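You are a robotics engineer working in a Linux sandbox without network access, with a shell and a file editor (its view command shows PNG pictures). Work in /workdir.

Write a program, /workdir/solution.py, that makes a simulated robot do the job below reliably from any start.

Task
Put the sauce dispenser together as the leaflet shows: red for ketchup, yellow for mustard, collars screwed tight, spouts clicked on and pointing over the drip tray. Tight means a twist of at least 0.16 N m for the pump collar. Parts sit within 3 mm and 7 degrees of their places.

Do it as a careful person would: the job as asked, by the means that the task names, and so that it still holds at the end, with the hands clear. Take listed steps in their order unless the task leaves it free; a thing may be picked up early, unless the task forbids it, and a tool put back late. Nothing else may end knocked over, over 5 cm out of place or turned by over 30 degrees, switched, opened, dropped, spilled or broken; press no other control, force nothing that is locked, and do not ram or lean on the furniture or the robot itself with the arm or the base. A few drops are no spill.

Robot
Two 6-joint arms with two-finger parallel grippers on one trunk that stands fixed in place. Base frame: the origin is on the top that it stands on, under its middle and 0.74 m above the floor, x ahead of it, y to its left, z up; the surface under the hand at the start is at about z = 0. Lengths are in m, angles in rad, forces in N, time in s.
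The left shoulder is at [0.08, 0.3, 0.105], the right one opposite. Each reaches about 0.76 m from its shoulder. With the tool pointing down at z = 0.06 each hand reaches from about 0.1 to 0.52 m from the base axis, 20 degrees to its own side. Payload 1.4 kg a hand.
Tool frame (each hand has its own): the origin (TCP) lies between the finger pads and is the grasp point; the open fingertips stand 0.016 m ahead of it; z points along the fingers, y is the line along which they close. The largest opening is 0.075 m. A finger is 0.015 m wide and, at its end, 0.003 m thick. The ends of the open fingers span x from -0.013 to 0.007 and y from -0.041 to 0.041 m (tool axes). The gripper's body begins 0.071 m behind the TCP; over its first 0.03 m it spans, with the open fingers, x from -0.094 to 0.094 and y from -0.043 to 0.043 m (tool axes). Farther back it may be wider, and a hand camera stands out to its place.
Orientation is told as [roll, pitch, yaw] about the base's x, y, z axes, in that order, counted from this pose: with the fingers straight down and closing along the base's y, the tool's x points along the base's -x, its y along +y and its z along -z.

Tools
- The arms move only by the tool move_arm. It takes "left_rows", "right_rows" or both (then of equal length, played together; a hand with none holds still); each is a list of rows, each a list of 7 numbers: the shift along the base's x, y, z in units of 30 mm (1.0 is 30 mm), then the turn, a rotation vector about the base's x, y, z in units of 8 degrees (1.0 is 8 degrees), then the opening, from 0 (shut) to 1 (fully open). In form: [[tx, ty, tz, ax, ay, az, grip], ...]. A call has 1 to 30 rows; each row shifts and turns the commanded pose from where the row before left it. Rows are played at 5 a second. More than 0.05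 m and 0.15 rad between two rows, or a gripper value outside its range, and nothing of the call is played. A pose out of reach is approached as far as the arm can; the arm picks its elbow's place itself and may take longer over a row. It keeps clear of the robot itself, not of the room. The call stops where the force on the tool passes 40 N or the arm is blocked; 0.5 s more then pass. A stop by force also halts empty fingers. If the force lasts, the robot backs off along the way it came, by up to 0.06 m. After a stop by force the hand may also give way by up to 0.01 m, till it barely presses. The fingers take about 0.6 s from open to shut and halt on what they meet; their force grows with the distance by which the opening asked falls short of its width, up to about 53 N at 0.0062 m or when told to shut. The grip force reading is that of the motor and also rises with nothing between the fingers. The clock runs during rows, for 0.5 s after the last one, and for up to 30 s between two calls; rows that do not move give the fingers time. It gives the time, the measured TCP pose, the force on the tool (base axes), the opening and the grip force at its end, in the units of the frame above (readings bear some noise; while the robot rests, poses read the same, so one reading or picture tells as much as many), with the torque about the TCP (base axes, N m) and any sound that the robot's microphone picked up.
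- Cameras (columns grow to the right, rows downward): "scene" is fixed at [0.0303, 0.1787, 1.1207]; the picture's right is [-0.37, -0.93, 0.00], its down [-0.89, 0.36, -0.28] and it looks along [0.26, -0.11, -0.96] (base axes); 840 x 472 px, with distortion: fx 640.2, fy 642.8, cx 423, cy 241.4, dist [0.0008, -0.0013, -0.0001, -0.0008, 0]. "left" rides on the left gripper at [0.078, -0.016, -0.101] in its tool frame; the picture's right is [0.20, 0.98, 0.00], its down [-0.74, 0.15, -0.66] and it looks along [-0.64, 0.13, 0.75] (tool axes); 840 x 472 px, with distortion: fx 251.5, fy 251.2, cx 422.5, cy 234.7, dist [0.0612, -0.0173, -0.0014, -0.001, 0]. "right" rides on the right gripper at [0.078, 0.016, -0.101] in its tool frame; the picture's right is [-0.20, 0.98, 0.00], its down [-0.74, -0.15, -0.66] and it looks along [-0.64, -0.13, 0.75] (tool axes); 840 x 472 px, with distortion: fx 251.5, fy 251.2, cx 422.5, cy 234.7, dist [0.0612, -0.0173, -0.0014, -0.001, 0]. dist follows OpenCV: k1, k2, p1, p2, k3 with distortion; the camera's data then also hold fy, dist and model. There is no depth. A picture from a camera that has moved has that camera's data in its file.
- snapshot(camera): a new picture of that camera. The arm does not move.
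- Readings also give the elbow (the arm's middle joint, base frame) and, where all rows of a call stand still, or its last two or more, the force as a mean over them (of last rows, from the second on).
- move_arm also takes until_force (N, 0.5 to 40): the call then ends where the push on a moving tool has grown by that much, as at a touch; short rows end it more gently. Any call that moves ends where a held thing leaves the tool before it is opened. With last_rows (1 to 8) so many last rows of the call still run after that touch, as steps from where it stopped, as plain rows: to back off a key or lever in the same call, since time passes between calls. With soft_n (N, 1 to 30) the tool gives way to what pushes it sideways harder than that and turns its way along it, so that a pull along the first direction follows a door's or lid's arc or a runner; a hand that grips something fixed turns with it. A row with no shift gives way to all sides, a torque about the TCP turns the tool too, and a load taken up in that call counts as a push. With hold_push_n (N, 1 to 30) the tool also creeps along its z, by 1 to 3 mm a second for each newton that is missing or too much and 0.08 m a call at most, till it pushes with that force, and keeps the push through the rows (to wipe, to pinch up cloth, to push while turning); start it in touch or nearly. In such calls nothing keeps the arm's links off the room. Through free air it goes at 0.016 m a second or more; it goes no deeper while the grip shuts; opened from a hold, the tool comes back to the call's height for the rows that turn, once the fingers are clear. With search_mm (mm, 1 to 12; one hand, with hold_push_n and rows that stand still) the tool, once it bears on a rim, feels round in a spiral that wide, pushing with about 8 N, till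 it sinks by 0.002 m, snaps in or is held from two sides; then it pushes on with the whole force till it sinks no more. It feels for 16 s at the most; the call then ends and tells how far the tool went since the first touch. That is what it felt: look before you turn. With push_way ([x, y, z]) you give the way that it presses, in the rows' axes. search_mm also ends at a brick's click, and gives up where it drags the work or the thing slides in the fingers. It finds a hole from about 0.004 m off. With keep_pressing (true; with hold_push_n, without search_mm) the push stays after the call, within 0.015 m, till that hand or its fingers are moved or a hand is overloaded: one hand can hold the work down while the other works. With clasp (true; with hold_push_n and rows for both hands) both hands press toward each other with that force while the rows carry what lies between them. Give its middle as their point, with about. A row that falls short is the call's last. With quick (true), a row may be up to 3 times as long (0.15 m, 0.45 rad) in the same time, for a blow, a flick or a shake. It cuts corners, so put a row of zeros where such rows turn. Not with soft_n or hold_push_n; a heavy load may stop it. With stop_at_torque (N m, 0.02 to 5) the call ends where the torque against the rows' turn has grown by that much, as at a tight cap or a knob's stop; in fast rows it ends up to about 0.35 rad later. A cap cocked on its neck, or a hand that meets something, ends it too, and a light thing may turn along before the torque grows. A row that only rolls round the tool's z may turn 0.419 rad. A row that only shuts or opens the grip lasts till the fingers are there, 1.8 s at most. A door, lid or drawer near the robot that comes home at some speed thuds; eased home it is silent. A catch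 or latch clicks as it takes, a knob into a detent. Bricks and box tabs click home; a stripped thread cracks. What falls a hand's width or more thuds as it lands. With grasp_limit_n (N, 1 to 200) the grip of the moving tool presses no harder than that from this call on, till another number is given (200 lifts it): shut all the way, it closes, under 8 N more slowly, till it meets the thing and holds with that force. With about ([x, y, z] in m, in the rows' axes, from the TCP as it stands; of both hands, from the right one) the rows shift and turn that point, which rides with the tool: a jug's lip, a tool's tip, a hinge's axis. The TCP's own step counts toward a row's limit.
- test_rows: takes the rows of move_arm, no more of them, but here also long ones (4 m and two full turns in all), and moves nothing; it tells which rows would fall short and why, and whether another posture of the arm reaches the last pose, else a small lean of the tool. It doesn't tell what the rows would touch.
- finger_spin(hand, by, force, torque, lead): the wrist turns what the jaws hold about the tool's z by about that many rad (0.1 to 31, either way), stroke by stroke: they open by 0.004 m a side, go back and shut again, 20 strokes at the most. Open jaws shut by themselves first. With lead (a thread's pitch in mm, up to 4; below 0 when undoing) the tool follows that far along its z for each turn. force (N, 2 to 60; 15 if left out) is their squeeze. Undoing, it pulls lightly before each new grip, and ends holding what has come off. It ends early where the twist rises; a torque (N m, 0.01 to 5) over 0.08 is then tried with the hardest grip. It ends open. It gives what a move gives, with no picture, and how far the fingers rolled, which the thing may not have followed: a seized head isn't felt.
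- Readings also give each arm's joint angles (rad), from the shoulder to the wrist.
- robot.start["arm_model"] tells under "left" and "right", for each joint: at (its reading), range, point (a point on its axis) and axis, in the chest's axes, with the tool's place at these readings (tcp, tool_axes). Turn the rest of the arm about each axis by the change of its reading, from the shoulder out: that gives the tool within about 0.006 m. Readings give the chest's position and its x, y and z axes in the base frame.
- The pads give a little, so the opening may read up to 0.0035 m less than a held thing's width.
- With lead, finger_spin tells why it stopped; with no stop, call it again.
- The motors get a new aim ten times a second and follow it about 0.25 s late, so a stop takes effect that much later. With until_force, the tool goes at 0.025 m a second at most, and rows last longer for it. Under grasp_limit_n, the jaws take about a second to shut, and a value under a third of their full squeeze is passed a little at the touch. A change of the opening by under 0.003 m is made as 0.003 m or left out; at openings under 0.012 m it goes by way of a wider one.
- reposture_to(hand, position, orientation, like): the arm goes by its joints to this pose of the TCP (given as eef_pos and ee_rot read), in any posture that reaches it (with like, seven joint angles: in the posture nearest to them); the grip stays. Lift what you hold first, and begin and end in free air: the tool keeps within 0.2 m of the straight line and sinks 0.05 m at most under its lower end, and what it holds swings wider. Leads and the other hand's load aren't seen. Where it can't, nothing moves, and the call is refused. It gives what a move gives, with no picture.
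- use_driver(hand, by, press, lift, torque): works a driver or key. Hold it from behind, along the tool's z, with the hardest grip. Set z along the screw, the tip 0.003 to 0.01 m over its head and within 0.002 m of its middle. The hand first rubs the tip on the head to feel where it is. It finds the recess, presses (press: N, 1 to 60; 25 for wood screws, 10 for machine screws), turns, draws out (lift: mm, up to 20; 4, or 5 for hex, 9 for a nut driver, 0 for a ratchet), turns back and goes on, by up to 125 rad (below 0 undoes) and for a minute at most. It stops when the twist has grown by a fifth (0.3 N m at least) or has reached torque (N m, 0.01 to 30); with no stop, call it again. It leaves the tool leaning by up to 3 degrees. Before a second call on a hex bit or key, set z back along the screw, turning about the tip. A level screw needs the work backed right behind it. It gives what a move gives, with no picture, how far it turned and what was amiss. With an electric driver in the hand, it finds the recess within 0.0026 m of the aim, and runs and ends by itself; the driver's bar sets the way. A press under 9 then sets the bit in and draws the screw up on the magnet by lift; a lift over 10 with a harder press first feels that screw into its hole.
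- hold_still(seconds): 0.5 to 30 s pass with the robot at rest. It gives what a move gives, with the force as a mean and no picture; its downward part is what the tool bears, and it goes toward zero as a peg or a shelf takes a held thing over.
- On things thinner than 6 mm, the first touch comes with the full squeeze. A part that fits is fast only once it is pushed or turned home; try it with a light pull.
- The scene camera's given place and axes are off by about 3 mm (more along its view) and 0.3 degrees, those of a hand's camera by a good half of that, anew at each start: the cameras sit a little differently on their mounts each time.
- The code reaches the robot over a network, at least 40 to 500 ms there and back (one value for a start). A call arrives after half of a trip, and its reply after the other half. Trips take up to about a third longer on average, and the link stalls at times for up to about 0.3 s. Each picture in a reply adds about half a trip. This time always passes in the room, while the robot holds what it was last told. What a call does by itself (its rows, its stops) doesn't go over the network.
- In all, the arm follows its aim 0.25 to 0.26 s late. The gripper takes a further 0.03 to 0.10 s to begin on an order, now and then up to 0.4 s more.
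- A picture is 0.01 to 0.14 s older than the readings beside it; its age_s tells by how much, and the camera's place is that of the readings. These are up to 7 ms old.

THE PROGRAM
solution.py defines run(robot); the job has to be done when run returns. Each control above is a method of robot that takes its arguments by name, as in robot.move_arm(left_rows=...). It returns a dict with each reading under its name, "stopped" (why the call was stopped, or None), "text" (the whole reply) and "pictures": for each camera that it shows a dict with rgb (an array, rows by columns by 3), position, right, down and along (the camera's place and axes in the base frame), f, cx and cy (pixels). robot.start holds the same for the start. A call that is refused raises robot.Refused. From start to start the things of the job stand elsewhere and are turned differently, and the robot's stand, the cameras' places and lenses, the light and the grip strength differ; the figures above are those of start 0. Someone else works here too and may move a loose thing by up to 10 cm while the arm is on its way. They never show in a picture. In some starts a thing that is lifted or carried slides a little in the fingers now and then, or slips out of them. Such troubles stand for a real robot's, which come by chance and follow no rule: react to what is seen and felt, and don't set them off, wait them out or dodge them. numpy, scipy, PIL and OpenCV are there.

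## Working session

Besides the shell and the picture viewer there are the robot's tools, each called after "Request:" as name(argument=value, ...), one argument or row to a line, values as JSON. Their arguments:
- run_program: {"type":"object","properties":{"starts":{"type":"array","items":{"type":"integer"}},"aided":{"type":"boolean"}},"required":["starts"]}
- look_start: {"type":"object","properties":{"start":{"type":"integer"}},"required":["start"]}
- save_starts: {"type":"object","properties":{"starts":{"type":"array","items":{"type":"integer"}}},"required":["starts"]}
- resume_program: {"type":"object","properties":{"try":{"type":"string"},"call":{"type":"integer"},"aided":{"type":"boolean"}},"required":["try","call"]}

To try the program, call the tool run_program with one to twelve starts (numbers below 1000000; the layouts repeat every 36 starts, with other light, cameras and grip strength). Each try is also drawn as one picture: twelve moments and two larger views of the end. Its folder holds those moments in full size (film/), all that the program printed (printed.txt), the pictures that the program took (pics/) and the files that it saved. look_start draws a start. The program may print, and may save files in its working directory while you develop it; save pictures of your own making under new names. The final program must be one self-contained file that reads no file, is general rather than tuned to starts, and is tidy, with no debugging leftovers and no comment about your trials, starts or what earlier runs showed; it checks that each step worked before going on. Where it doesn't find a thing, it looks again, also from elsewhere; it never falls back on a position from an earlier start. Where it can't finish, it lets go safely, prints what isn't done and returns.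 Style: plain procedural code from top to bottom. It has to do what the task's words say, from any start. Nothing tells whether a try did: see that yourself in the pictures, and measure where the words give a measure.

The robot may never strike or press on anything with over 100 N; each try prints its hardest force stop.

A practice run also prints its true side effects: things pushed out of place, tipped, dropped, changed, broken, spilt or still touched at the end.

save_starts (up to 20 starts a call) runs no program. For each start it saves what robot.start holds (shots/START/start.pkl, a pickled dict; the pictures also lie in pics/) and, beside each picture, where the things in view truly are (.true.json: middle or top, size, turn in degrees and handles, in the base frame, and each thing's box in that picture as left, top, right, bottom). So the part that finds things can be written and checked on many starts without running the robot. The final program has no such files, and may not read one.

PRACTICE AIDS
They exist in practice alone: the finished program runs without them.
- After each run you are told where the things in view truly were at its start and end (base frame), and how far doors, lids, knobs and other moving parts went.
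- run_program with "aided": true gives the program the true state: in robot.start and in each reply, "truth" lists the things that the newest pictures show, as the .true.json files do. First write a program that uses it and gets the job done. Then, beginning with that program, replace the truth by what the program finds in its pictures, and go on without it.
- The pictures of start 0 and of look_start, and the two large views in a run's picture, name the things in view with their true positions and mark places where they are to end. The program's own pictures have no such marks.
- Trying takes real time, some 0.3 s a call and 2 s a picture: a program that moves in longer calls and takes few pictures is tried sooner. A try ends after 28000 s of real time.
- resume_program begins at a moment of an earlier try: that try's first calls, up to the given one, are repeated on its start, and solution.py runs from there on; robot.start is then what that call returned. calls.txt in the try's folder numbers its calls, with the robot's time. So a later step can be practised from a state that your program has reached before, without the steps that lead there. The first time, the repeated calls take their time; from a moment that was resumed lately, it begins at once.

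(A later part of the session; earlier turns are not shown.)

```bash
cd /workdir && ls runs/058_start301 runs/058_start301/film | head -50; cat runs/058_start30*/printed.txt; cp solution.py old/solution_058.py
```

```text
runs/058_start301:
calls.txt
film
film.png
pics
printed.txt
solution.py

runs/058_start301/film:
00_0s.png
01_51s.png
02_137s.png
03_227s.png
04_330s.png
05_458s.png
06_605s.png
07_749s.png
08_914s.png
09_1129s.png
10_1278s.png
11_1387s.png
The dispenser is put together.
The dispenser is put together.
The dispenser is put together.
Setback: the spring has been moved
The dispenser is put together.
The dispenser is put together.
The dispenser is put together.
The dispenser is put together.
The dispenser is put together.
The dispenser is put together.
```

View /workdir/runs/058_start301/film.png

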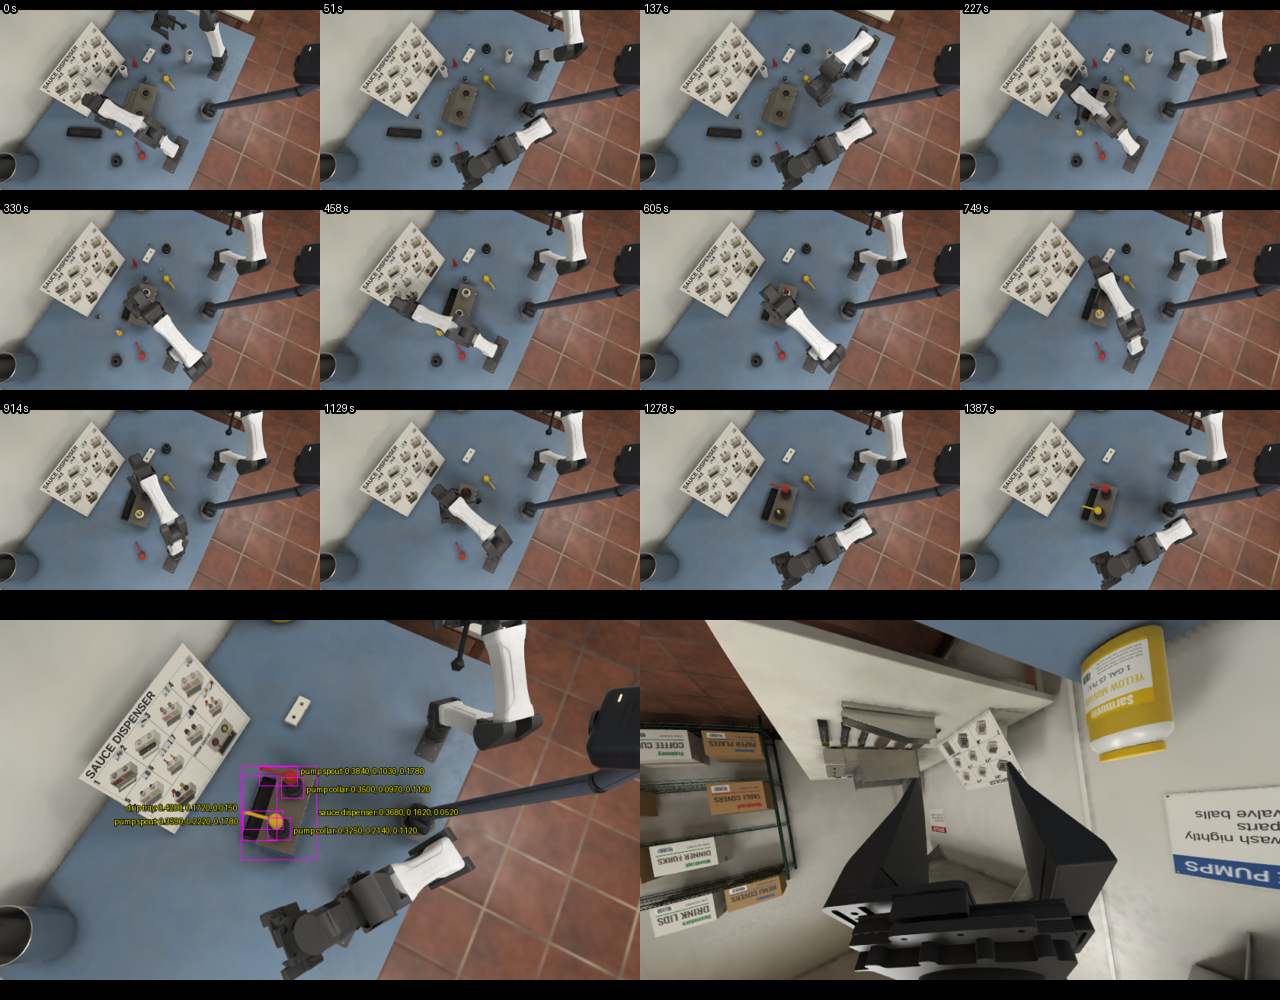

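```bash
cd /workdir && ls runs/058_start302/pics | sed -n '1,12p'; ls runs/058_start302/pics | wc -l; ls runs/058_start302/pics | tail -8; grep -n "PLACES" src/b_shapes.py | head; sed -n 1,75p src/b_shapes.py | cut -c1-170
```

```text
000_left.json
000_left.png
000_right.json
000_right.png
000_scene.json
000_scene.png
011_scene.json
011_scene.png
017_scene.json
017_scene.png
021_left.json
021_left.png
346
944_left.json
944_left.png
958_left.json
958_left.png
960_scene.json
960_scene.png
961_scene.json
961_scene.png
46:PLACES = {"front": shift(0, -51.7 * MM), "red": shift(-60 * MM, 31.6 * MM), "yellow": shift(60 * MM, 31.6 * MM)}

# ---------------------------------------------------------------- the parts' shapes (mm)

def solid(form, T, size):
    return SimpleNamespace(form=form, T=T, back=inv(T), size=np.array(size, float) * MM)


def cylinder(radius, z0, z1, x=0, y=0, top=None):
    return solid("cylinder", shift(x * MM, y * MM, z0 * MM), [radius, top or radius, z1 - z0])


def tube(radius, a, b):
    along = np.subtract(b, a)
    return solid("cylinder", pose(np.multiply(a, MM), axes_along(along)), [radius, radius, norm(along)])


def box(low, high):
    return solid("box", shift(*np.add(low, high) / 2 * MM), np.subtract(high, low) / 2)


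def ring(radius, z, x=0, y=0):
    return solid("ring", shift(x * MM, y * MM, z * MM), [radius])


def rim(x, y, z):
    return solid("rim", shift(z=z * MM), [x, y, 0])


SHAPES = {
    "dispenser": [box([-115, -18.4, 0], [115, 81.6, 90]), box([-99.7, -81.5, 0], [99.7, -18.4, 10.3])]
    + [s for x in (-60, 60) for s in (cylinder(24, 90, 104, x, 31.6), ring(18.4, 104, x, 31.6))],
    "tray": [box([-93.6, -23.6, 2.5], [93.6, 23.6, 22]), rim(92, 22, 22)],
    "barrel": [cylinder(18, 2.3, 75), cylinder(23, 75, 79), cylinder(18, 79, 97), ring(13.9, 97),
               cylinder(15.8, 0, 2.3, top=18)],
    "ball": [solid("sphere", shift(z=9.5 * MM), [9.5])],
    "spring": [cylinder(12.7, 0.3, 39.7)],
    "plunger": [cylinder(10.8, 0, 2.3, top=13), cylinder(13, 2.3, 16), cylinder(6.8, 16, 78), cylinder(6.8, 78, 80, top=5)],
    "collar": [cylinder(29, 0, 18.7), cylinder(29, 18.7, 23, top=23.7), cylinder(23.7, 23, 40), ring(7.4, 40), ring(24.7, 0)],
    "spout": [cylinder(17, 0, 26), cylinder(17, 26, 30, top=14), tube(4.2, [0, 0, 19.5], [0, -73, 19.5]),
              tube(4.2, [0, -73, 19.5], [0, -81, 9.3]), ring(7.2, 0)],
    "rest": [box([-50, -20, 0], [50, 20, 14])],
}
NOZZLE = np.r_[np.linspace([0, -22, 19.5], [0, -70, 19.5], 13), np.linspace([0, -74, 18], [0, -79, 12], 3)] * MM  # its middle line
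LABELS = {"red": box([-105, -18.7, 50], [-15, -18.4, 75]), "yellow": box([15, -18.7, 50], [105, -18.4, 75])}
SHAPES["dispenser"] += LABELS.values()
PLACES = {"front": shift(0, -51.7 * MM), "red": shift(-60 * MM, 31.6 * MM), "yellow": shift(60 * MM, 31.6 * MM)}

ANGLES = (np.arange(48) + 0.5) * 2 * np.pi / 48
CIRCLE = np.c_[np.cos(ANGLES), np.sin(ANGLES), 0 * ANGLES]
CORNERS = np.array([[x, y, z] for x in (-1, 1) for y in (-1, 1) for z in (-1, 1)], float)
BOX_EDGES = [(a, b) for a in CORNERS for b in CORNERS if (b >= a).all() and (b - a).sum() == 2]
RIM_EDGES = [(a, b) for a, b in BOX_EDGES if b[2] < 0]


def corners(s):
    """Points whose convex hull is the solid."""
    if s.form == "box":
        return apply(s.T, np.vstack([np.linspace(a, b, 9) for a, b in BOX_EDGES]) * s.size)
    if s.form == "sphere":
        return apply(s.T, np.vstack([CIRCLE[::3] * np.cos(a) + [0, 0, np.sin(a)] for a in np.arange(-3, 4) / 2]) * s.size)
    return apply(s.T, np.vstack([CIRCLE[::2] * s.size[0], CIRCLE[::2] * s.size[1] + [0, 0, s.size[2]]]))


SOLIDS = {kind: [s for s in shape if s.form not in ("ring", "rim")] for kind, shape in SHAPES.items()}  # the others are mere edges
HULLS = {kind: [corners(s) for s in solids] for kind, solids in SOLIDS.items()}
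POINTS = {kind: np.vstack(hulls) for kind, hulls in HULLS.items()}
MIDDLE = {kind: (points.min(0) + points.max(0)) / 2 for kind, points in POINTS.items()}
RADIUS = {kind: norm(points - MIDDLE[kind], axis=1).max() for kind, points in POINTS.items()}


def toppled(kind, angle, dip=0):
    """The pose in which a part rests on the table once it has tipped over by the angle, and rolled by dip."""
    T = turn("x", dip * DEG) @ turn("y", angle * DEG) @ shift(z=-MIDDLE[kind][2])
    return shift(z=-apply(T, POINTS[kind])[:, 2].min()) @ T
```

```bash
cd /workdir && cat > t30.py <<'E'
import sys,glob,cv2,numpy as np,json
runs=sorted(glob.glob(f'runs/{sys.argv[1]}_start*'))
tiles=[]
for r in runs:
    fs=sorted(glob.glob(r+'/pics/*_left.png')+glob.glob(r+'/pics/*_right.png'),key=lambda f:int(f.split('/')[-1].split('_')[0]))
    f=fs[-1]
    im=cv2.imread(f)
    im=cv2.resize(im[0:400,100:740],(533,333))
    cv2.putText(im,r.split('start')[1],(5,22),0,0.7,(0,255,0),2)
    tiles.append(im)
while len(tiles)%3: tiles.append(0*tiles[0])
cv2.imwrite('v/a.png',np.vstack([np.hstack(tiles[i:i+3]) for i in range(0,len(tiles),3)]))
E
python3 t30.py 058
```

```text
(no output)
```

View /workdir/v/a.png

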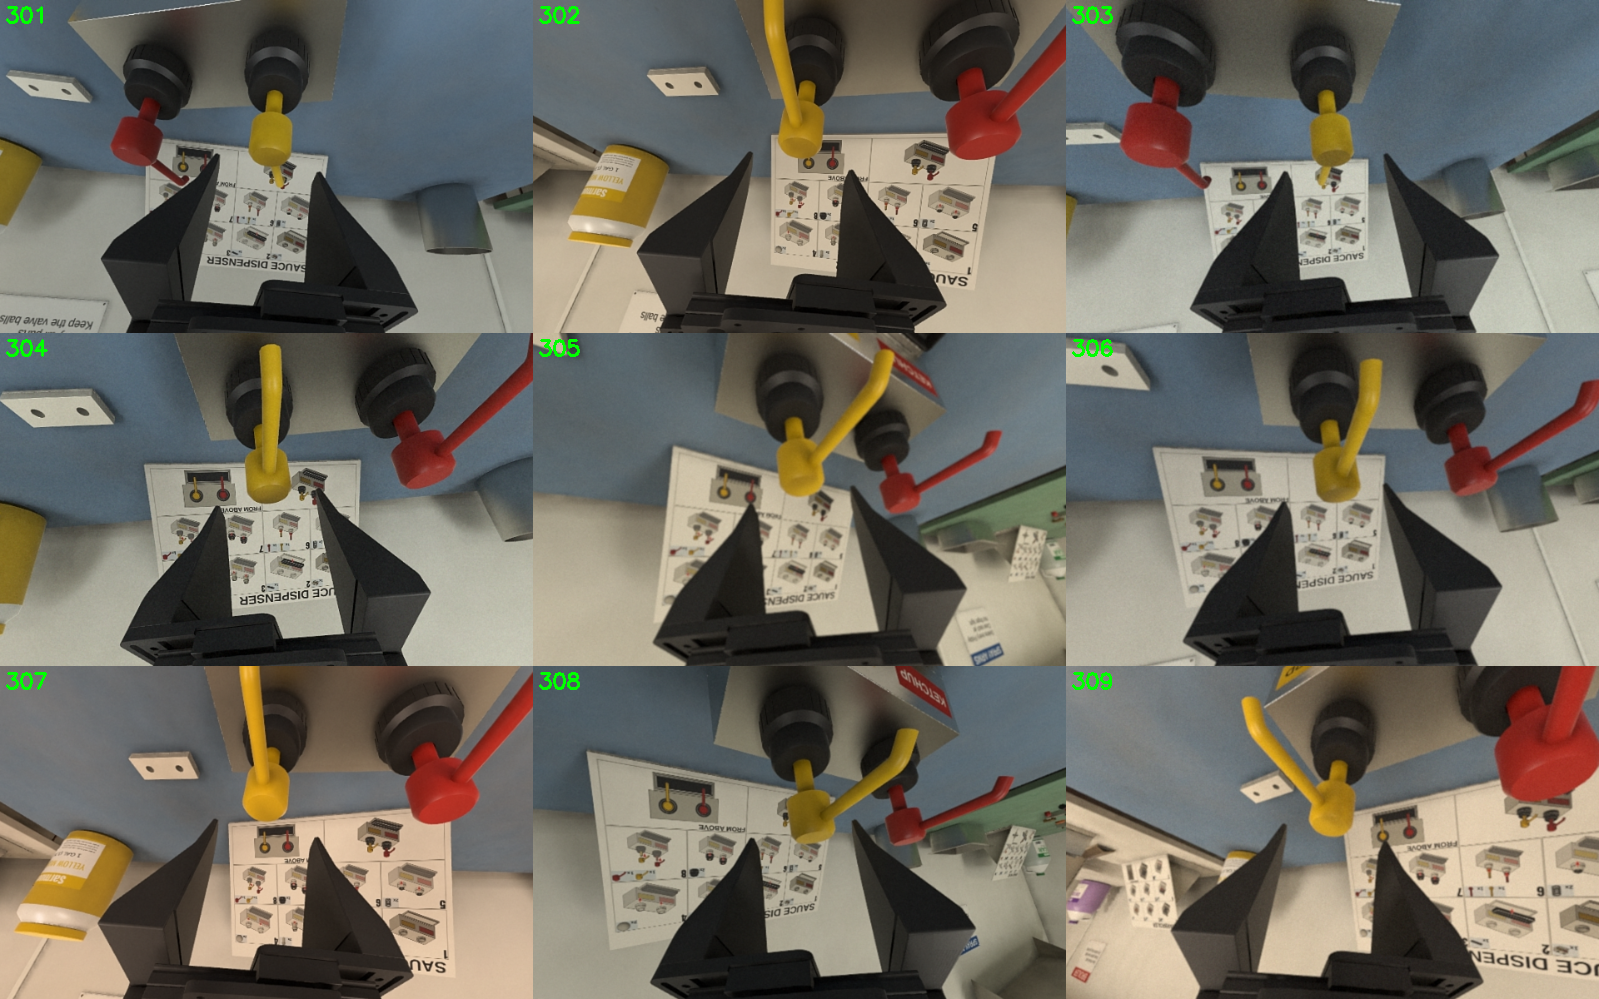

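Request:
run_program(
  starts=[310,311,312,313,314,315,316,317,318],
)

```text
start 310: the program ran to its end; ended at 1371 s after 936 calls; force stops 0; side effects: none; picture: runs/059_start310/film.png
truly, at the start (base frame, m): sauce dispenser middle [0.269, -0.067, 0.052], turned 159.0 degrees; drip tray middle [0.627, 0.194, 0.011], turned 5.0 degrees; pump barrel middle [0.453, -0.196, 0.049], turned 94.0 degrees; valve ball middle [0.556, -0.053, 0.01], turned 133.0 degrees; pump spring middle [0.261, 0.086, 0.02], turned 66.0 degrees; pump plunger middle [0.584, -0.357, 0.04], turned -97.0 degrees; pump barrel middle [0.483, -0.046, 0.049], turned 125.0 degrees; valve ball middle [0.505, -0.433, 0.01], turned 76.0 degrees; pump spring middle [0.31, -0.389, 0.02], turned -109.0 degrees; pump plunger middle [0.398, 0.395, 0.04], turned 15.0 degrees; pump collar middle [0.459, 0.057, 0.02], turned -10.0 degrees; pump spout middle [0.434, 0.251, 0.015], turned -94.0 degrees; pump collar middle [0.331, -0.248, 0.02], turned -66.0 degrees; pump spout middle [0.239, -0.275, 0.015], turned 5.0 degrees; ball rest middle [0.48, -0.36, 0.007], turned -90.0 degrees; leaflet middle [0.721, -0.083, 0.133], turned -90.0 degrees
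truly, at the end (base frame, m): sauce dispenser middle [0.269, -0.067, 0.052], turned 159.0 degrees; drip tray middle [0.286, -0.018, 0.015], turned -22.0 degrees; pump plunger middle [0.313, -0.118, 0.135], turned -49.0 degrees; pump plunger middle [0.201, -0.076, 0.135], turned -72.0 degrees; pump collar middle [0.201, -0.075, 0.112], turned 18.0 degrees; pump spout middle [0.325, -0.085, 0.178], turned 160.0 degrees; pump collar middle [0.313, -0.118, 0.112], turned -70.0 degrees; pump spout middle [0.214, -0.043, 0.178], turned 159.0 degrees
Setback: the spout is no longer where it was
The dispenser is put together.

start 311: the program ran to its end; ended at 1686 s after 1059 calls; force stops 0; side effects: none; picture: runs/059_start311/film.png
truly, at the start (base frame, m): sauce dispenser middle [0.278, -0.028, 0.052], turned 169.0 degrees; drip tray middle [0.532, 0.303, 0.011], turned -105.0 degrees; pump barrel middle [0.488, -0.039, 0.049], turned 77.0 degrees; valve ball middle [0.576, -0.289, 0.01], turned -35.0 degrees; pump spring middle [0.121, 0.174, 0.02], turned -154.0 degrees; pump plunger middle [0.377, -0.327, 0.04], turned 56.0 degrees; pump barrel middle [0.25, -0.183, 0.049], turned 18.0 degrees; valve ball middle [0.48, -0.431, 0.01], turned 176.0 degrees; pump spring middle [0.57, -0.382, 0.02], turned 3.0 degrees; pump plunger middle [0.545, -0.132, 0.04], turned 55.0 degrees; pump collar middle [0.413, 0.35, 0.02], turned -1.0 degrees; pump spout middle [0.406, 0.25, 0.015], turned 154.0 degrees; pump collar middle [0.357, -0.41, 0.02], turned 15.0 degrees; pump spout middle [0.196, -0.263, 0.015], turned -109.0 degrees; ball rest middle [0.48, -0.36, 0.007], turned -90.0 degrees; leaflet middle [0.7, -0.033, 0.133], turned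 -91.0 degrees
truly, at the end (base frame, m): sauce dispenser middle [0.278, -0.028, 0.052], turned 169.0 degrees; drip tray middle [0.289, 0.023, 0.015], turned 169.0 degrees; pump plunger middle [0.332, -0.07, 0.135], turned 106.0 degrees; pump plunger middle [0.214, -0.047, 0.135], turned 93.0 degrees; pump collar middle [0.213, -0.048, 0.112], turned -110.0 degrees; pump spout middle [0.338, -0.035, 0.178], turned 169.0 degrees; pump collar middle [0.331, -0.07, 0.112], turned 77.0 degrees; pump spout middle [0.221, -0.011, 0.177], turned 169.0 degrees; ball rest middle [0.48, -0.36, 0.007], turned -90.0 degrees
Setback: the collar has been moved
The dispenser is put together.

start 312: the program ran to its end; ended at 1575 s after 912 calls; force stops 0; side effects: none; picture: runs/059_start312/film.png
truly, at the start (base frame, m): sauce dispenser middle [0.289, 0.114, 0.052], turned -117.0 degrees; drip tray middle [0.525, 0.34, 0.011], turned -102.0 degrees; pump barrel middle [0.434, 0.304, 0.049], turned -69.0 degrees; valve ball middle [0.553, 0.128, 0.01], turned -35.0 degrees; pump spring middle [0.356, 0.568, 0.02], turned 94.0 degrees; pump plunger middle [0.385, -0.141, 0.04], turned 65.0 degrees; pump barrel middle [0.312, -0.087, 0.049], turned -150.0 degrees; valve ball middle [0.513, -0.07, 0.01], turned -97.0 degrees; pump spring middle [0.579, -0.018, 0.02], turned -149.0 degrees; pump plunger middle [0.334, 0.289, 0.04], turned -28.0 degrees; pump collar middle [0.424, 0.456, 0.02], turned -155.0 degrees; pump spout middle [0.161, 0.36, 0.015], turned -82.0 degrees; pump collar middle [0.59, -0.178, 0.02], turned -67.0 degrees; pump spout middle [0.475, 0.073, 0.015], turned 163.0 degrees; ball rest middle [0.48, -0.16, 0.007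], turned -90.0 degrees; leaflet middle [0.713, 0.171, 0.133], turned -91.0 degrees
truly, at the end (base frame, m): sauce dispenser middle [0.289, 0.114, 0.052], turned -117.0 degrees; drip tray middle [0.242, 0.138, 0.015], turned -117.0 degrees; pump plunger middle [0.345, 0.153, 0.135], turned 84.0 degrees; pump plunger middle [0.29, 0.046, 0.135], turned -61.0 degrees; pump collar middle [0.345, 0.152, 0.112], turned 155.0 degrees; pump spout middle [0.314, 0.168, 0.178], turned -117.0 degrees; pump collar middle [0.29, 0.046, 0.112], turned -22.0 degrees; pump spout middle [0.259, 0.063, 0.178], turned -118.0 degrees
The dispenser is put together.

start 313: the program ran to its end; ended at 2119 s after 1090 calls; force stops 0; side effects: none; picture: runs/059_start313/film.png
truly, at the start (base frame, m): sauce dispenser middle [0.416, 0.121, 0.052], turned -135.0 degrees; drip tray middle [0.784, 0.19, 0.011], turned 162.0 degrees; pump barrel middle [0.604, 0.207, 0.049], turned -75.0 degrees; valve ball middle [0.247, -0.09, 0.01], turned -141.0 degrees; pump spring middle [0.395, 0.295, 0.02], turned 122.0 degrees; pump plunger middle [0.332, -0.07, 0.04], turned -131.0 degrees; pump barrel middle [0.184, -0.03, 0.049], turned -99.0 degrees; valve ball middle [0.379, -0.24, 0.01], turned 52.0 degrees; pump spring middle [0.174, -0.146, 0.02], turned -86.0 degrees; pump plunger middle [0.426, 0.434, 0.04], turned 14.0 degrees; pump collar middle [0.615, 0.411, 0.02], turned -2.0 degrees; pump spout middle [0.561, 0.033, 0.015], turned -129.0 degrees; pump collar middle [0.307, -0.276, 0.02], turned 23.0 degrees; pump spout middle [0.502, -0.011, 0.015], turned 54.0 degrees; ball rest middle [0.297, -0.17, 0.007], turned -135.0 degrees; leaflet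 middle [0.666, -0.126, 0.133], turned -134.0 degrees
truly, at the end (base frame, m): sauce dispenser middle [0.416, 0.121, 0.052], turned -135.0 degrees; drip tray middle [0.379, 0.159, 0.015], turned -135.0 degrees; pump plunger middle [0.481, 0.142, 0.135], turned -99.0 degrees; pump plunger middle [0.396, 0.057, 0.135], turned -43.0 degrees; pump collar middle [0.481, 0.141, 0.112], turned -38.0 degrees; pump spout middle [0.456, 0.167, 0.178], turned -136.0 degrees; pump collar middle [0.396, 0.057, 0.112], turned 90.0 degrees; pump spout middle [0.371, 0.082, 0.178], turned -136.0 degrees; yellow mustard refill middle [0.233, -0.587, 0.13], turned -130.0 degrees; ball rest middle [0.297, -0.17, 0.007], turned -135.0 degrees
The dispenser is put together.

start 314: the program ran to its end; ended at 1615 s after 933 calls; force stops 0; side effects: none; picture: runs/059_start314/film.png
truly, at the start (base frame, m): sauce dispenser middle [0.305, 0.136, 0.052], turned 18.0 degrees; drip tray middle [0.521, 0.453, 0.011], turned 103.0 degrees; pump barrel middle [0.449, 0.301, 0.049], turned 176.0 degrees; valve ball middle [0.583, -0.121, 0.01], turned 41.0 degrees; pump spring middle [0.313, 0.472, 0.02], turned -22.0 degrees; pump plunger middle [0.197, -0.141, 0.04], turned -70.0 degrees; pump barrel middle [0.509, -0.004, 0.049], turned -1.0 degrees; valve ball middle [0.492, -0.083, 0.01], turned 43.0 degrees; pump spring middle [0.36, -0.113, 0.02], turned -8.0 degrees; pump plunger middle [0.556, 0.189, 0.04], turned -86.0 degrees; pump collar middle [0.367, 0.57, 0.02], turned -38.0 degrees; pump spout middle [0.302, 0.37, 0.015], turned 172.0 degrees; pump collar middle [0.311, -0.284, 0.02], turned 176.0 degrees; pump spout middle [0.181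, -0.078, 0.015], turned -75.0 degrees; ball rest middle [0.48, -0.16, 0.007], turned -90.0 degrees; leaflet middle [0.711, 0.14, 0.133], turned -87.0 degrees
truly, at the end (base frame, m): sauce dispenser middle [0.305, 0.136, 0.052], turned 18.0 degrees; drip tray middle [0.322, 0.086, 0.015], turned -161.0 degrees; pump plunger middle [0.239, 0.146, 0.135], turned -40.0 degrees; pump plunger middle [0.352, 0.185, 0.135], turned -105.0 degrees; pump collar middle [0.239, 0.147, 0.112], turned -114.0 degrees; pump spout middle [0.252, 0.112, 0.177], turned 21.0 degrees; pump collar middle [0.352, 0.185, 0.112], turned -135.0 degrees; pump spout middle [0.363, 0.152, 0.178], turned 17.0 degrees
Setback: the tray has been moved
The dispenser is put together.

start 315: the program ran to its end; ended at 1655 s after 981 calls; force stops 0; side effects: none; picture: runs/059_start315/film.png
truly, at the start (base frame, m): sauce dispenser middle [0.447, 0.107, 0.052], turned -9.0 degrees; drip tray middle [0.545, 0.516, 0.011], turned 55.0 degrees; pump barrel middle [0.194, 0.092, 0.049], turned 137.0 degrees; valve ball middle [0.558, -0.231, 0.01], turned -155.0 degrees; pump spring middle [0.361, -0.05, 0.02], turned -18.0 degrees; pump plunger middle [0.407, -0.103, 0.04], turned 25.0 degrees; pump barrel middle [0.302, -0.19, 0.049], turned -19.0 degrees; valve ball middle [0.321, -0.25, 0.01], turned 97.0 degrees; pump spring middle [0.276, 0.058, 0.02], turned -100.0 degrees; pump plunger middle [0.343, 0.298, 0.04], turned 172.0 degrees; pump collar middle [0.397, 0.48, 0.02], turned 13.0 degrees; pump spout middle [0.265, 0.463, 0.015], turned -57.0 degrees; pump collar middle [0.393, -0.29, 0.02], turned 58.0 degrees; pump spout middle [0.251,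 -0.071, 0.015], turned 119.0 degrees; ball rest middle [0.48, -0.16, 0.007], turned -90.0 degrees; leaflet middle [0.72, 0.124, 0.133], turned -89.0 degrees
truly, at the end (base frame, m): sauce dispenser middle [0.447, 0.107, 0.052], turned -9.0 degrees; drip tray middle [0.44, 0.055, 0.015], turned -9.0 degrees; pump plunger middle [0.392, 0.148, 0.135], turned 45.0 degrees; pump plunger middle [0.511, 0.129, 0.135], turned 140.0 degrees; pump collar middle [0.393, 0.148, 0.112], turned -43.0 degrees; pump spout middle [0.386, 0.113, 0.178], turned -10.0 degrees; pump collar middle [0.511, 0.129, 0.112], turned 66.0 degrees; pump spout middle [0.505, 0.094, 0.178], turned -9.0 degrees
Setback: the barrel slipped out of the fingers
The dispenser is put together.

start 316: the program ran to its end; ended at 1620 s after 999 calls; force stops 0; side effects: none; picture: runs/059_start316/film.png
truly, at the start (base frame, m): sauce dispenser middle [0.433, -0.003, 0.052], turned -156.0 degrees; drip tray middle [0.361, 0.354, 0.011], turned -7.0 degrees; pump barrel middle [0.527, 0.468, 0.049], turned 154.0 degrees; valve ball middle [0.235, -0.02, 0.01], turned 62.0 degrees; pump spring middle [0.37, 0.153, 0.02], turned -135.0 degrees; pump plunger middle [0.42, -0.364, 0.04], turned -81.0 degrees; pump barrel middle [0.568, -0.274, 0.049], turned 178.0 degrees; valve ball middle [0.343, -0.283, 0.01], turned -96.0 degrees; pump spring middle [0.397, -0.2, 0.02], turned 158.0 degrees; pump plunger middle [0.515, 0.25, 0.04], turned -156.0 degrees; pump collar middle [0.54, 0.385, 0.02], turned -75.0 degrees; pump spout middle [0.116, 0.134, 0.015], turned 114.0 degrees; pump collar middle [0.299, -0.206, 0.02], turned 132.0 degrees; pump spout middle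 [0.25, 0.066, 0.015], turned -175.0 degrees; ball rest middle [0.48, -0.26, 0.007], turned -90.0 degrees; leaflet middle [0.721, 0.007, 0.133], turned -90.0 degrees
truly, at the end (base frame, m): sauce dispenser middle [0.433, -0.003, 0.052], turned -156.0 degrees; drip tray middle [0.413, 0.045, 0.015], turned 24.0 degrees; pump plunger middle [0.501, -0.008, 0.135], turned -32.0 degrees; pump plunger middle [0.391, -0.056, 0.135], turned 166.0 degrees; pump collar middle [0.501, -0.008, 0.112], turned -122.0 degrees; pump spout middle [0.486, 0.024, 0.178], turned -156.0 degrees; pump collar middle [0.391, -0.056, 0.112], turned 168.0 degrees; pump spout middle [0.377, -0.024, 0.178], turned -157.0 degrees
Setback: the tray has been moved
Setback: the tray slipped out of the fingers
The dispenser is put together.

start 317: the program ran to its end; ended at 1907 s after 1020 calls; force stops 0; side effects: none; picture: runs/059_start317/film.png
truly, at the start (base frame, m): sauce dispenser middle [0.22, 0.071, 0.052], turned 10.0 degrees; drip tray middle [0.515, 0.195, 0.011], turned 71.0 degrees; pump barrel middle [0.397, 0.132, 0.049], turned -179.0 degrees; valve ball middle [0.353, -0.373, 0.01], turned 107.0 degrees; pump spring middle [0.424, 0.272, 0.02], turned 14.0 degrees; pump plunger middle [0.241, -0.07, 0.04], turned 119.0 degrees; pump barrel middle [0.554, -0.132, 0.049], turned 110.0 degrees; valve ball middle [0.341, -0.213, 0.01], turned 131.0 degrees; pump spring middle [0.495, 0.041, 0.02], turned 20.0 degrees; pump plunger middle [0.322, 0.229, 0.04], turned -23.0 degrees; pump collar middle [0.34, 0.407, 0.02], turned -58.0 degrees; pump spout middle [0.421, 0.419, 0.015], turned 170.0 degrees; pump collar middle [0.246,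 -0.191, 0.02], turned -75.0 degrees; pump spout middle [0.407, -0.001, 0.015], turned -164.0 degrees; ball rest middle [0.48, -0.26, 0.007], turned -90.0 degrees; leaflet middle [0.713, -0.029, 0.133], turned -86.0 degrees
truly, at the end (base frame, m): sauce dispenser middle [0.22, 0.071, 0.052], turned 10.0 degrees; drip tray middle [0.231, 0.02, 0.015], turned -170.0 degrees; pump plunger middle [0.156, 0.092, 0.135], turned 100.0 degrees; pump plunger middle [0.274, 0.112, 0.135], turned -29.0 degrees; pump collar middle [0.156, 0.092, 0.112], turned -142.0 degrees; pump spout middle [0.162, 0.057, 0.178], turned 10.0 degrees; pump collar middle [0.274, 0.113, 0.112], turned -53.0 degrees; pump spout middle [0.28, 0.077, 0.178], turned 9.0 degrees
The dispenser is put together.

start 318: the program ran to its end; ended at 1504 s after 1005 calls; force stops 0; side effects: none; picture: runs/059_start318/film.png
truly, at the start (base frame, m): sauce dispenser middle [0.192, -0.048, 0.052], turned -84.0 degrees; drip tray middle [0.536, 0.099, 0.011], turned 89.0 degrees; pump barrel middle [0.498, 0.385, 0.049], turned -139.0 degrees; valve ball middle [0.42, -0.078, 0.01], turned 114.0 degrees; pump spring middle [0.531, 0.302, 0.02], turned -57.0 degrees; pump plunger middle [0.456, -0.415, 0.04], turned -63.0 degrees; pump barrel middle [0.445, 0.049, 0.049], turned 3.0 degrees; valve ball middle [0.534, -0.136, 0.01], turned 155.0 degrees; pump spring middle [0.432, -0.154, 0.02], turned 118.0 degrees; pump plunger middle [0.213, 0.129, 0.04], turned -107.0 degrees; pump collar middle [0.332, 0.398, 0.02], turned 119.0 degrees; pump spout middle [0.404, 0.221, 0.015], turned -77.0 degrees; pump collar middle [0.359, -0.245, 0.02], turned -23.0 degrees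; pump spout middle [0.347, 0.045, 0.015], turned 146.0 degrees; ball rest middle [0.48, -0.26, 0.007], turned -90.0 degrees; leaflet middle [0.725, 0.045, 0.133], turned -90.0 degrees
truly, at the end (base frame, m): sauce dispenser middle [0.192, -0.048, 0.052], turned -84.0 degrees; drip tray middle [0.141, -0.054, 0.015], turned 96.0 degrees; pump plunger middle [0.218, 0.015, 0.135], turned 23.0 degrees; pump collar middle [0.218, 0.015, 0.112], turned 30.0 degrees; pump spout middle [0.183, 0.011, 0.178], turned -83.0 degrees; pump collar middle [0.23, -0.104, 0.112], turned 20.0 degrees; pump spout middle [0.194, -0.108, 0.178], turned -84.0 degrees
The dispenser is put together.
```

```bash
cd /workdir && sed -n 668,752p src/j_handle.py
```

```text
    need(best, "no hand can turn the collar")
    return best


def is_tight(hand, hold, idle):
    """Twists the collar with the full grip. True if it resists well beyond the idle torque of a free stroke."""
    set_grip(hand, 0)
    for _ in range(5):
        before = tool_now(hand)
        neck = shift(*(before @ inv(hold))[:3, 3])
        resync(hand)
        if not send(hand, leading(hand, joints_for(hand, neck @ turn("z", [-0.055]) @ inv(neck) @ before))):
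            break
        gave, twist = -difference(tool_now(hand), before)[5], S.reply[hand + "_torque"][2]
        log("  twist", round(gave, 3), twist, idle)  #DEV
        if twist > max(idle, 0.1) + 0.3:
            return True
        if gave > 0.04 and twist < idle + 0.1:
            break
    return False


def screw_down(place):
    """Turns the collar clockwise in strokes. The light grip is a clutch: it slips rather than strip the thread."""
    collar = fitted("collar", place)
    plan = plan_strokes(collar, place)
    hand, angles = plan.hand, plan.angles
    log("SCREW", hand, round(np.arccos(-plan.hold[2, 2]) / DEG), angles[[0, -1]] / DEG, round(plan.cost, 2))  #DEV
    seat = S.dispenser.T @ seat_of("collar", place)

    def upright():
        return shift(z=max(collar.T[2, 3] - seat[2, 3], 0)) @ seat

    def tools(angles):
        return upright() @ turn("z", angles) @ plan.hold

    def measure():
        view, before = take_bearings(hand, place, collar), collar.T
        match = fit_near(view, collar, upright(), upright(), [0.5, 0.5, 2, 1, 1, 0.01])
        mark("screw", view)  #DEV
        log("  collar", round(match, 2), round((collar.T[2, 3] - seat[2, 3]) / MM, 1), D.bear[:9], brief(truth_of(collar)))  #DEV
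        collar.T = collar.T if match > 0.35 else before
        collar.seat = inv(S.dispenser.T) @ collar.T
        need(match > 0.35, "the collar can't be seen on its neck")
        find_rod(view, place)
        return collar.T[2, 3] - seat[2, 3]

    make_way(hand, *tools(angles))
    ready_fingers(hand, SCREW_OPENING)
    half = len(angles) // 2
    go_to(hand, stand_off(hand, tools(angles[half]), collar))
    measure()
    need(glide(hand, tools(angles[half])), "the hand can't get to the collar")
    back, smooth, tight, idle = angles[half:], True, False, []
    for stroke in range(int(2000 * DEG / np.ptp(angles))):
        follow(hand, joints_for(hand, tools(back[1::2])))
        if stroke % 3 == 0:
            settle(hand, tools(angles[-1]), 3 * MM)
            measure()
        settle(hand, tools(angles[-1]), 1.5 * MM)
        set_grip(hand, 0, 12)
        need(abs(S.opening[hand] - PARTS["collar"].width) < 5 * MM, "the fingers missed the collar")
        if not smooth or collar.T[2, 3] - seat[2, 3] < 2.5 * MM:
            tight = is_tight(hand, plan.hold, np.median(idle or 0.1))
            if tight:
                break
            set_grip(hand, 0, 12)
        resync(hand)
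        smooth = send(hand, leading(hand, joints_for(hand, tools(angles[-2::-1]))) + push_command(hand, np.zeros(3), 3))
        idle.append(S.reply[hand + "_torque"][2])
        smooth = smooth and idle[-1] < 0.2
        log("  stroke", round(S.reply[hand + "_grasp_force"], 1), S.reply[hand + "_torque"], S.reply[hand + "_force"])  #DEV
        relax(hand)
        set_grip(hand, SCREW_OPENING)
        collar.T, back = shift(z=-PITCH * np.ptp(angles) / (2 * np.pi)) @ collar.T, angles
    relax(hand)
    set_grip(hand, SCREW_OPENING)
    follow(hand, joints_for(hand, tools(angles[-2:half - 1:-1] if tight else angles[1:half + 1])))
    back_off(hand)
    need(tight and measure() < 4 * MM, "the collar isn't screwed down tight")
    collar.T, collar.seat = seat, seat_of("collar", place)


# ---------------------------------------------------------------- aiming a spout
```

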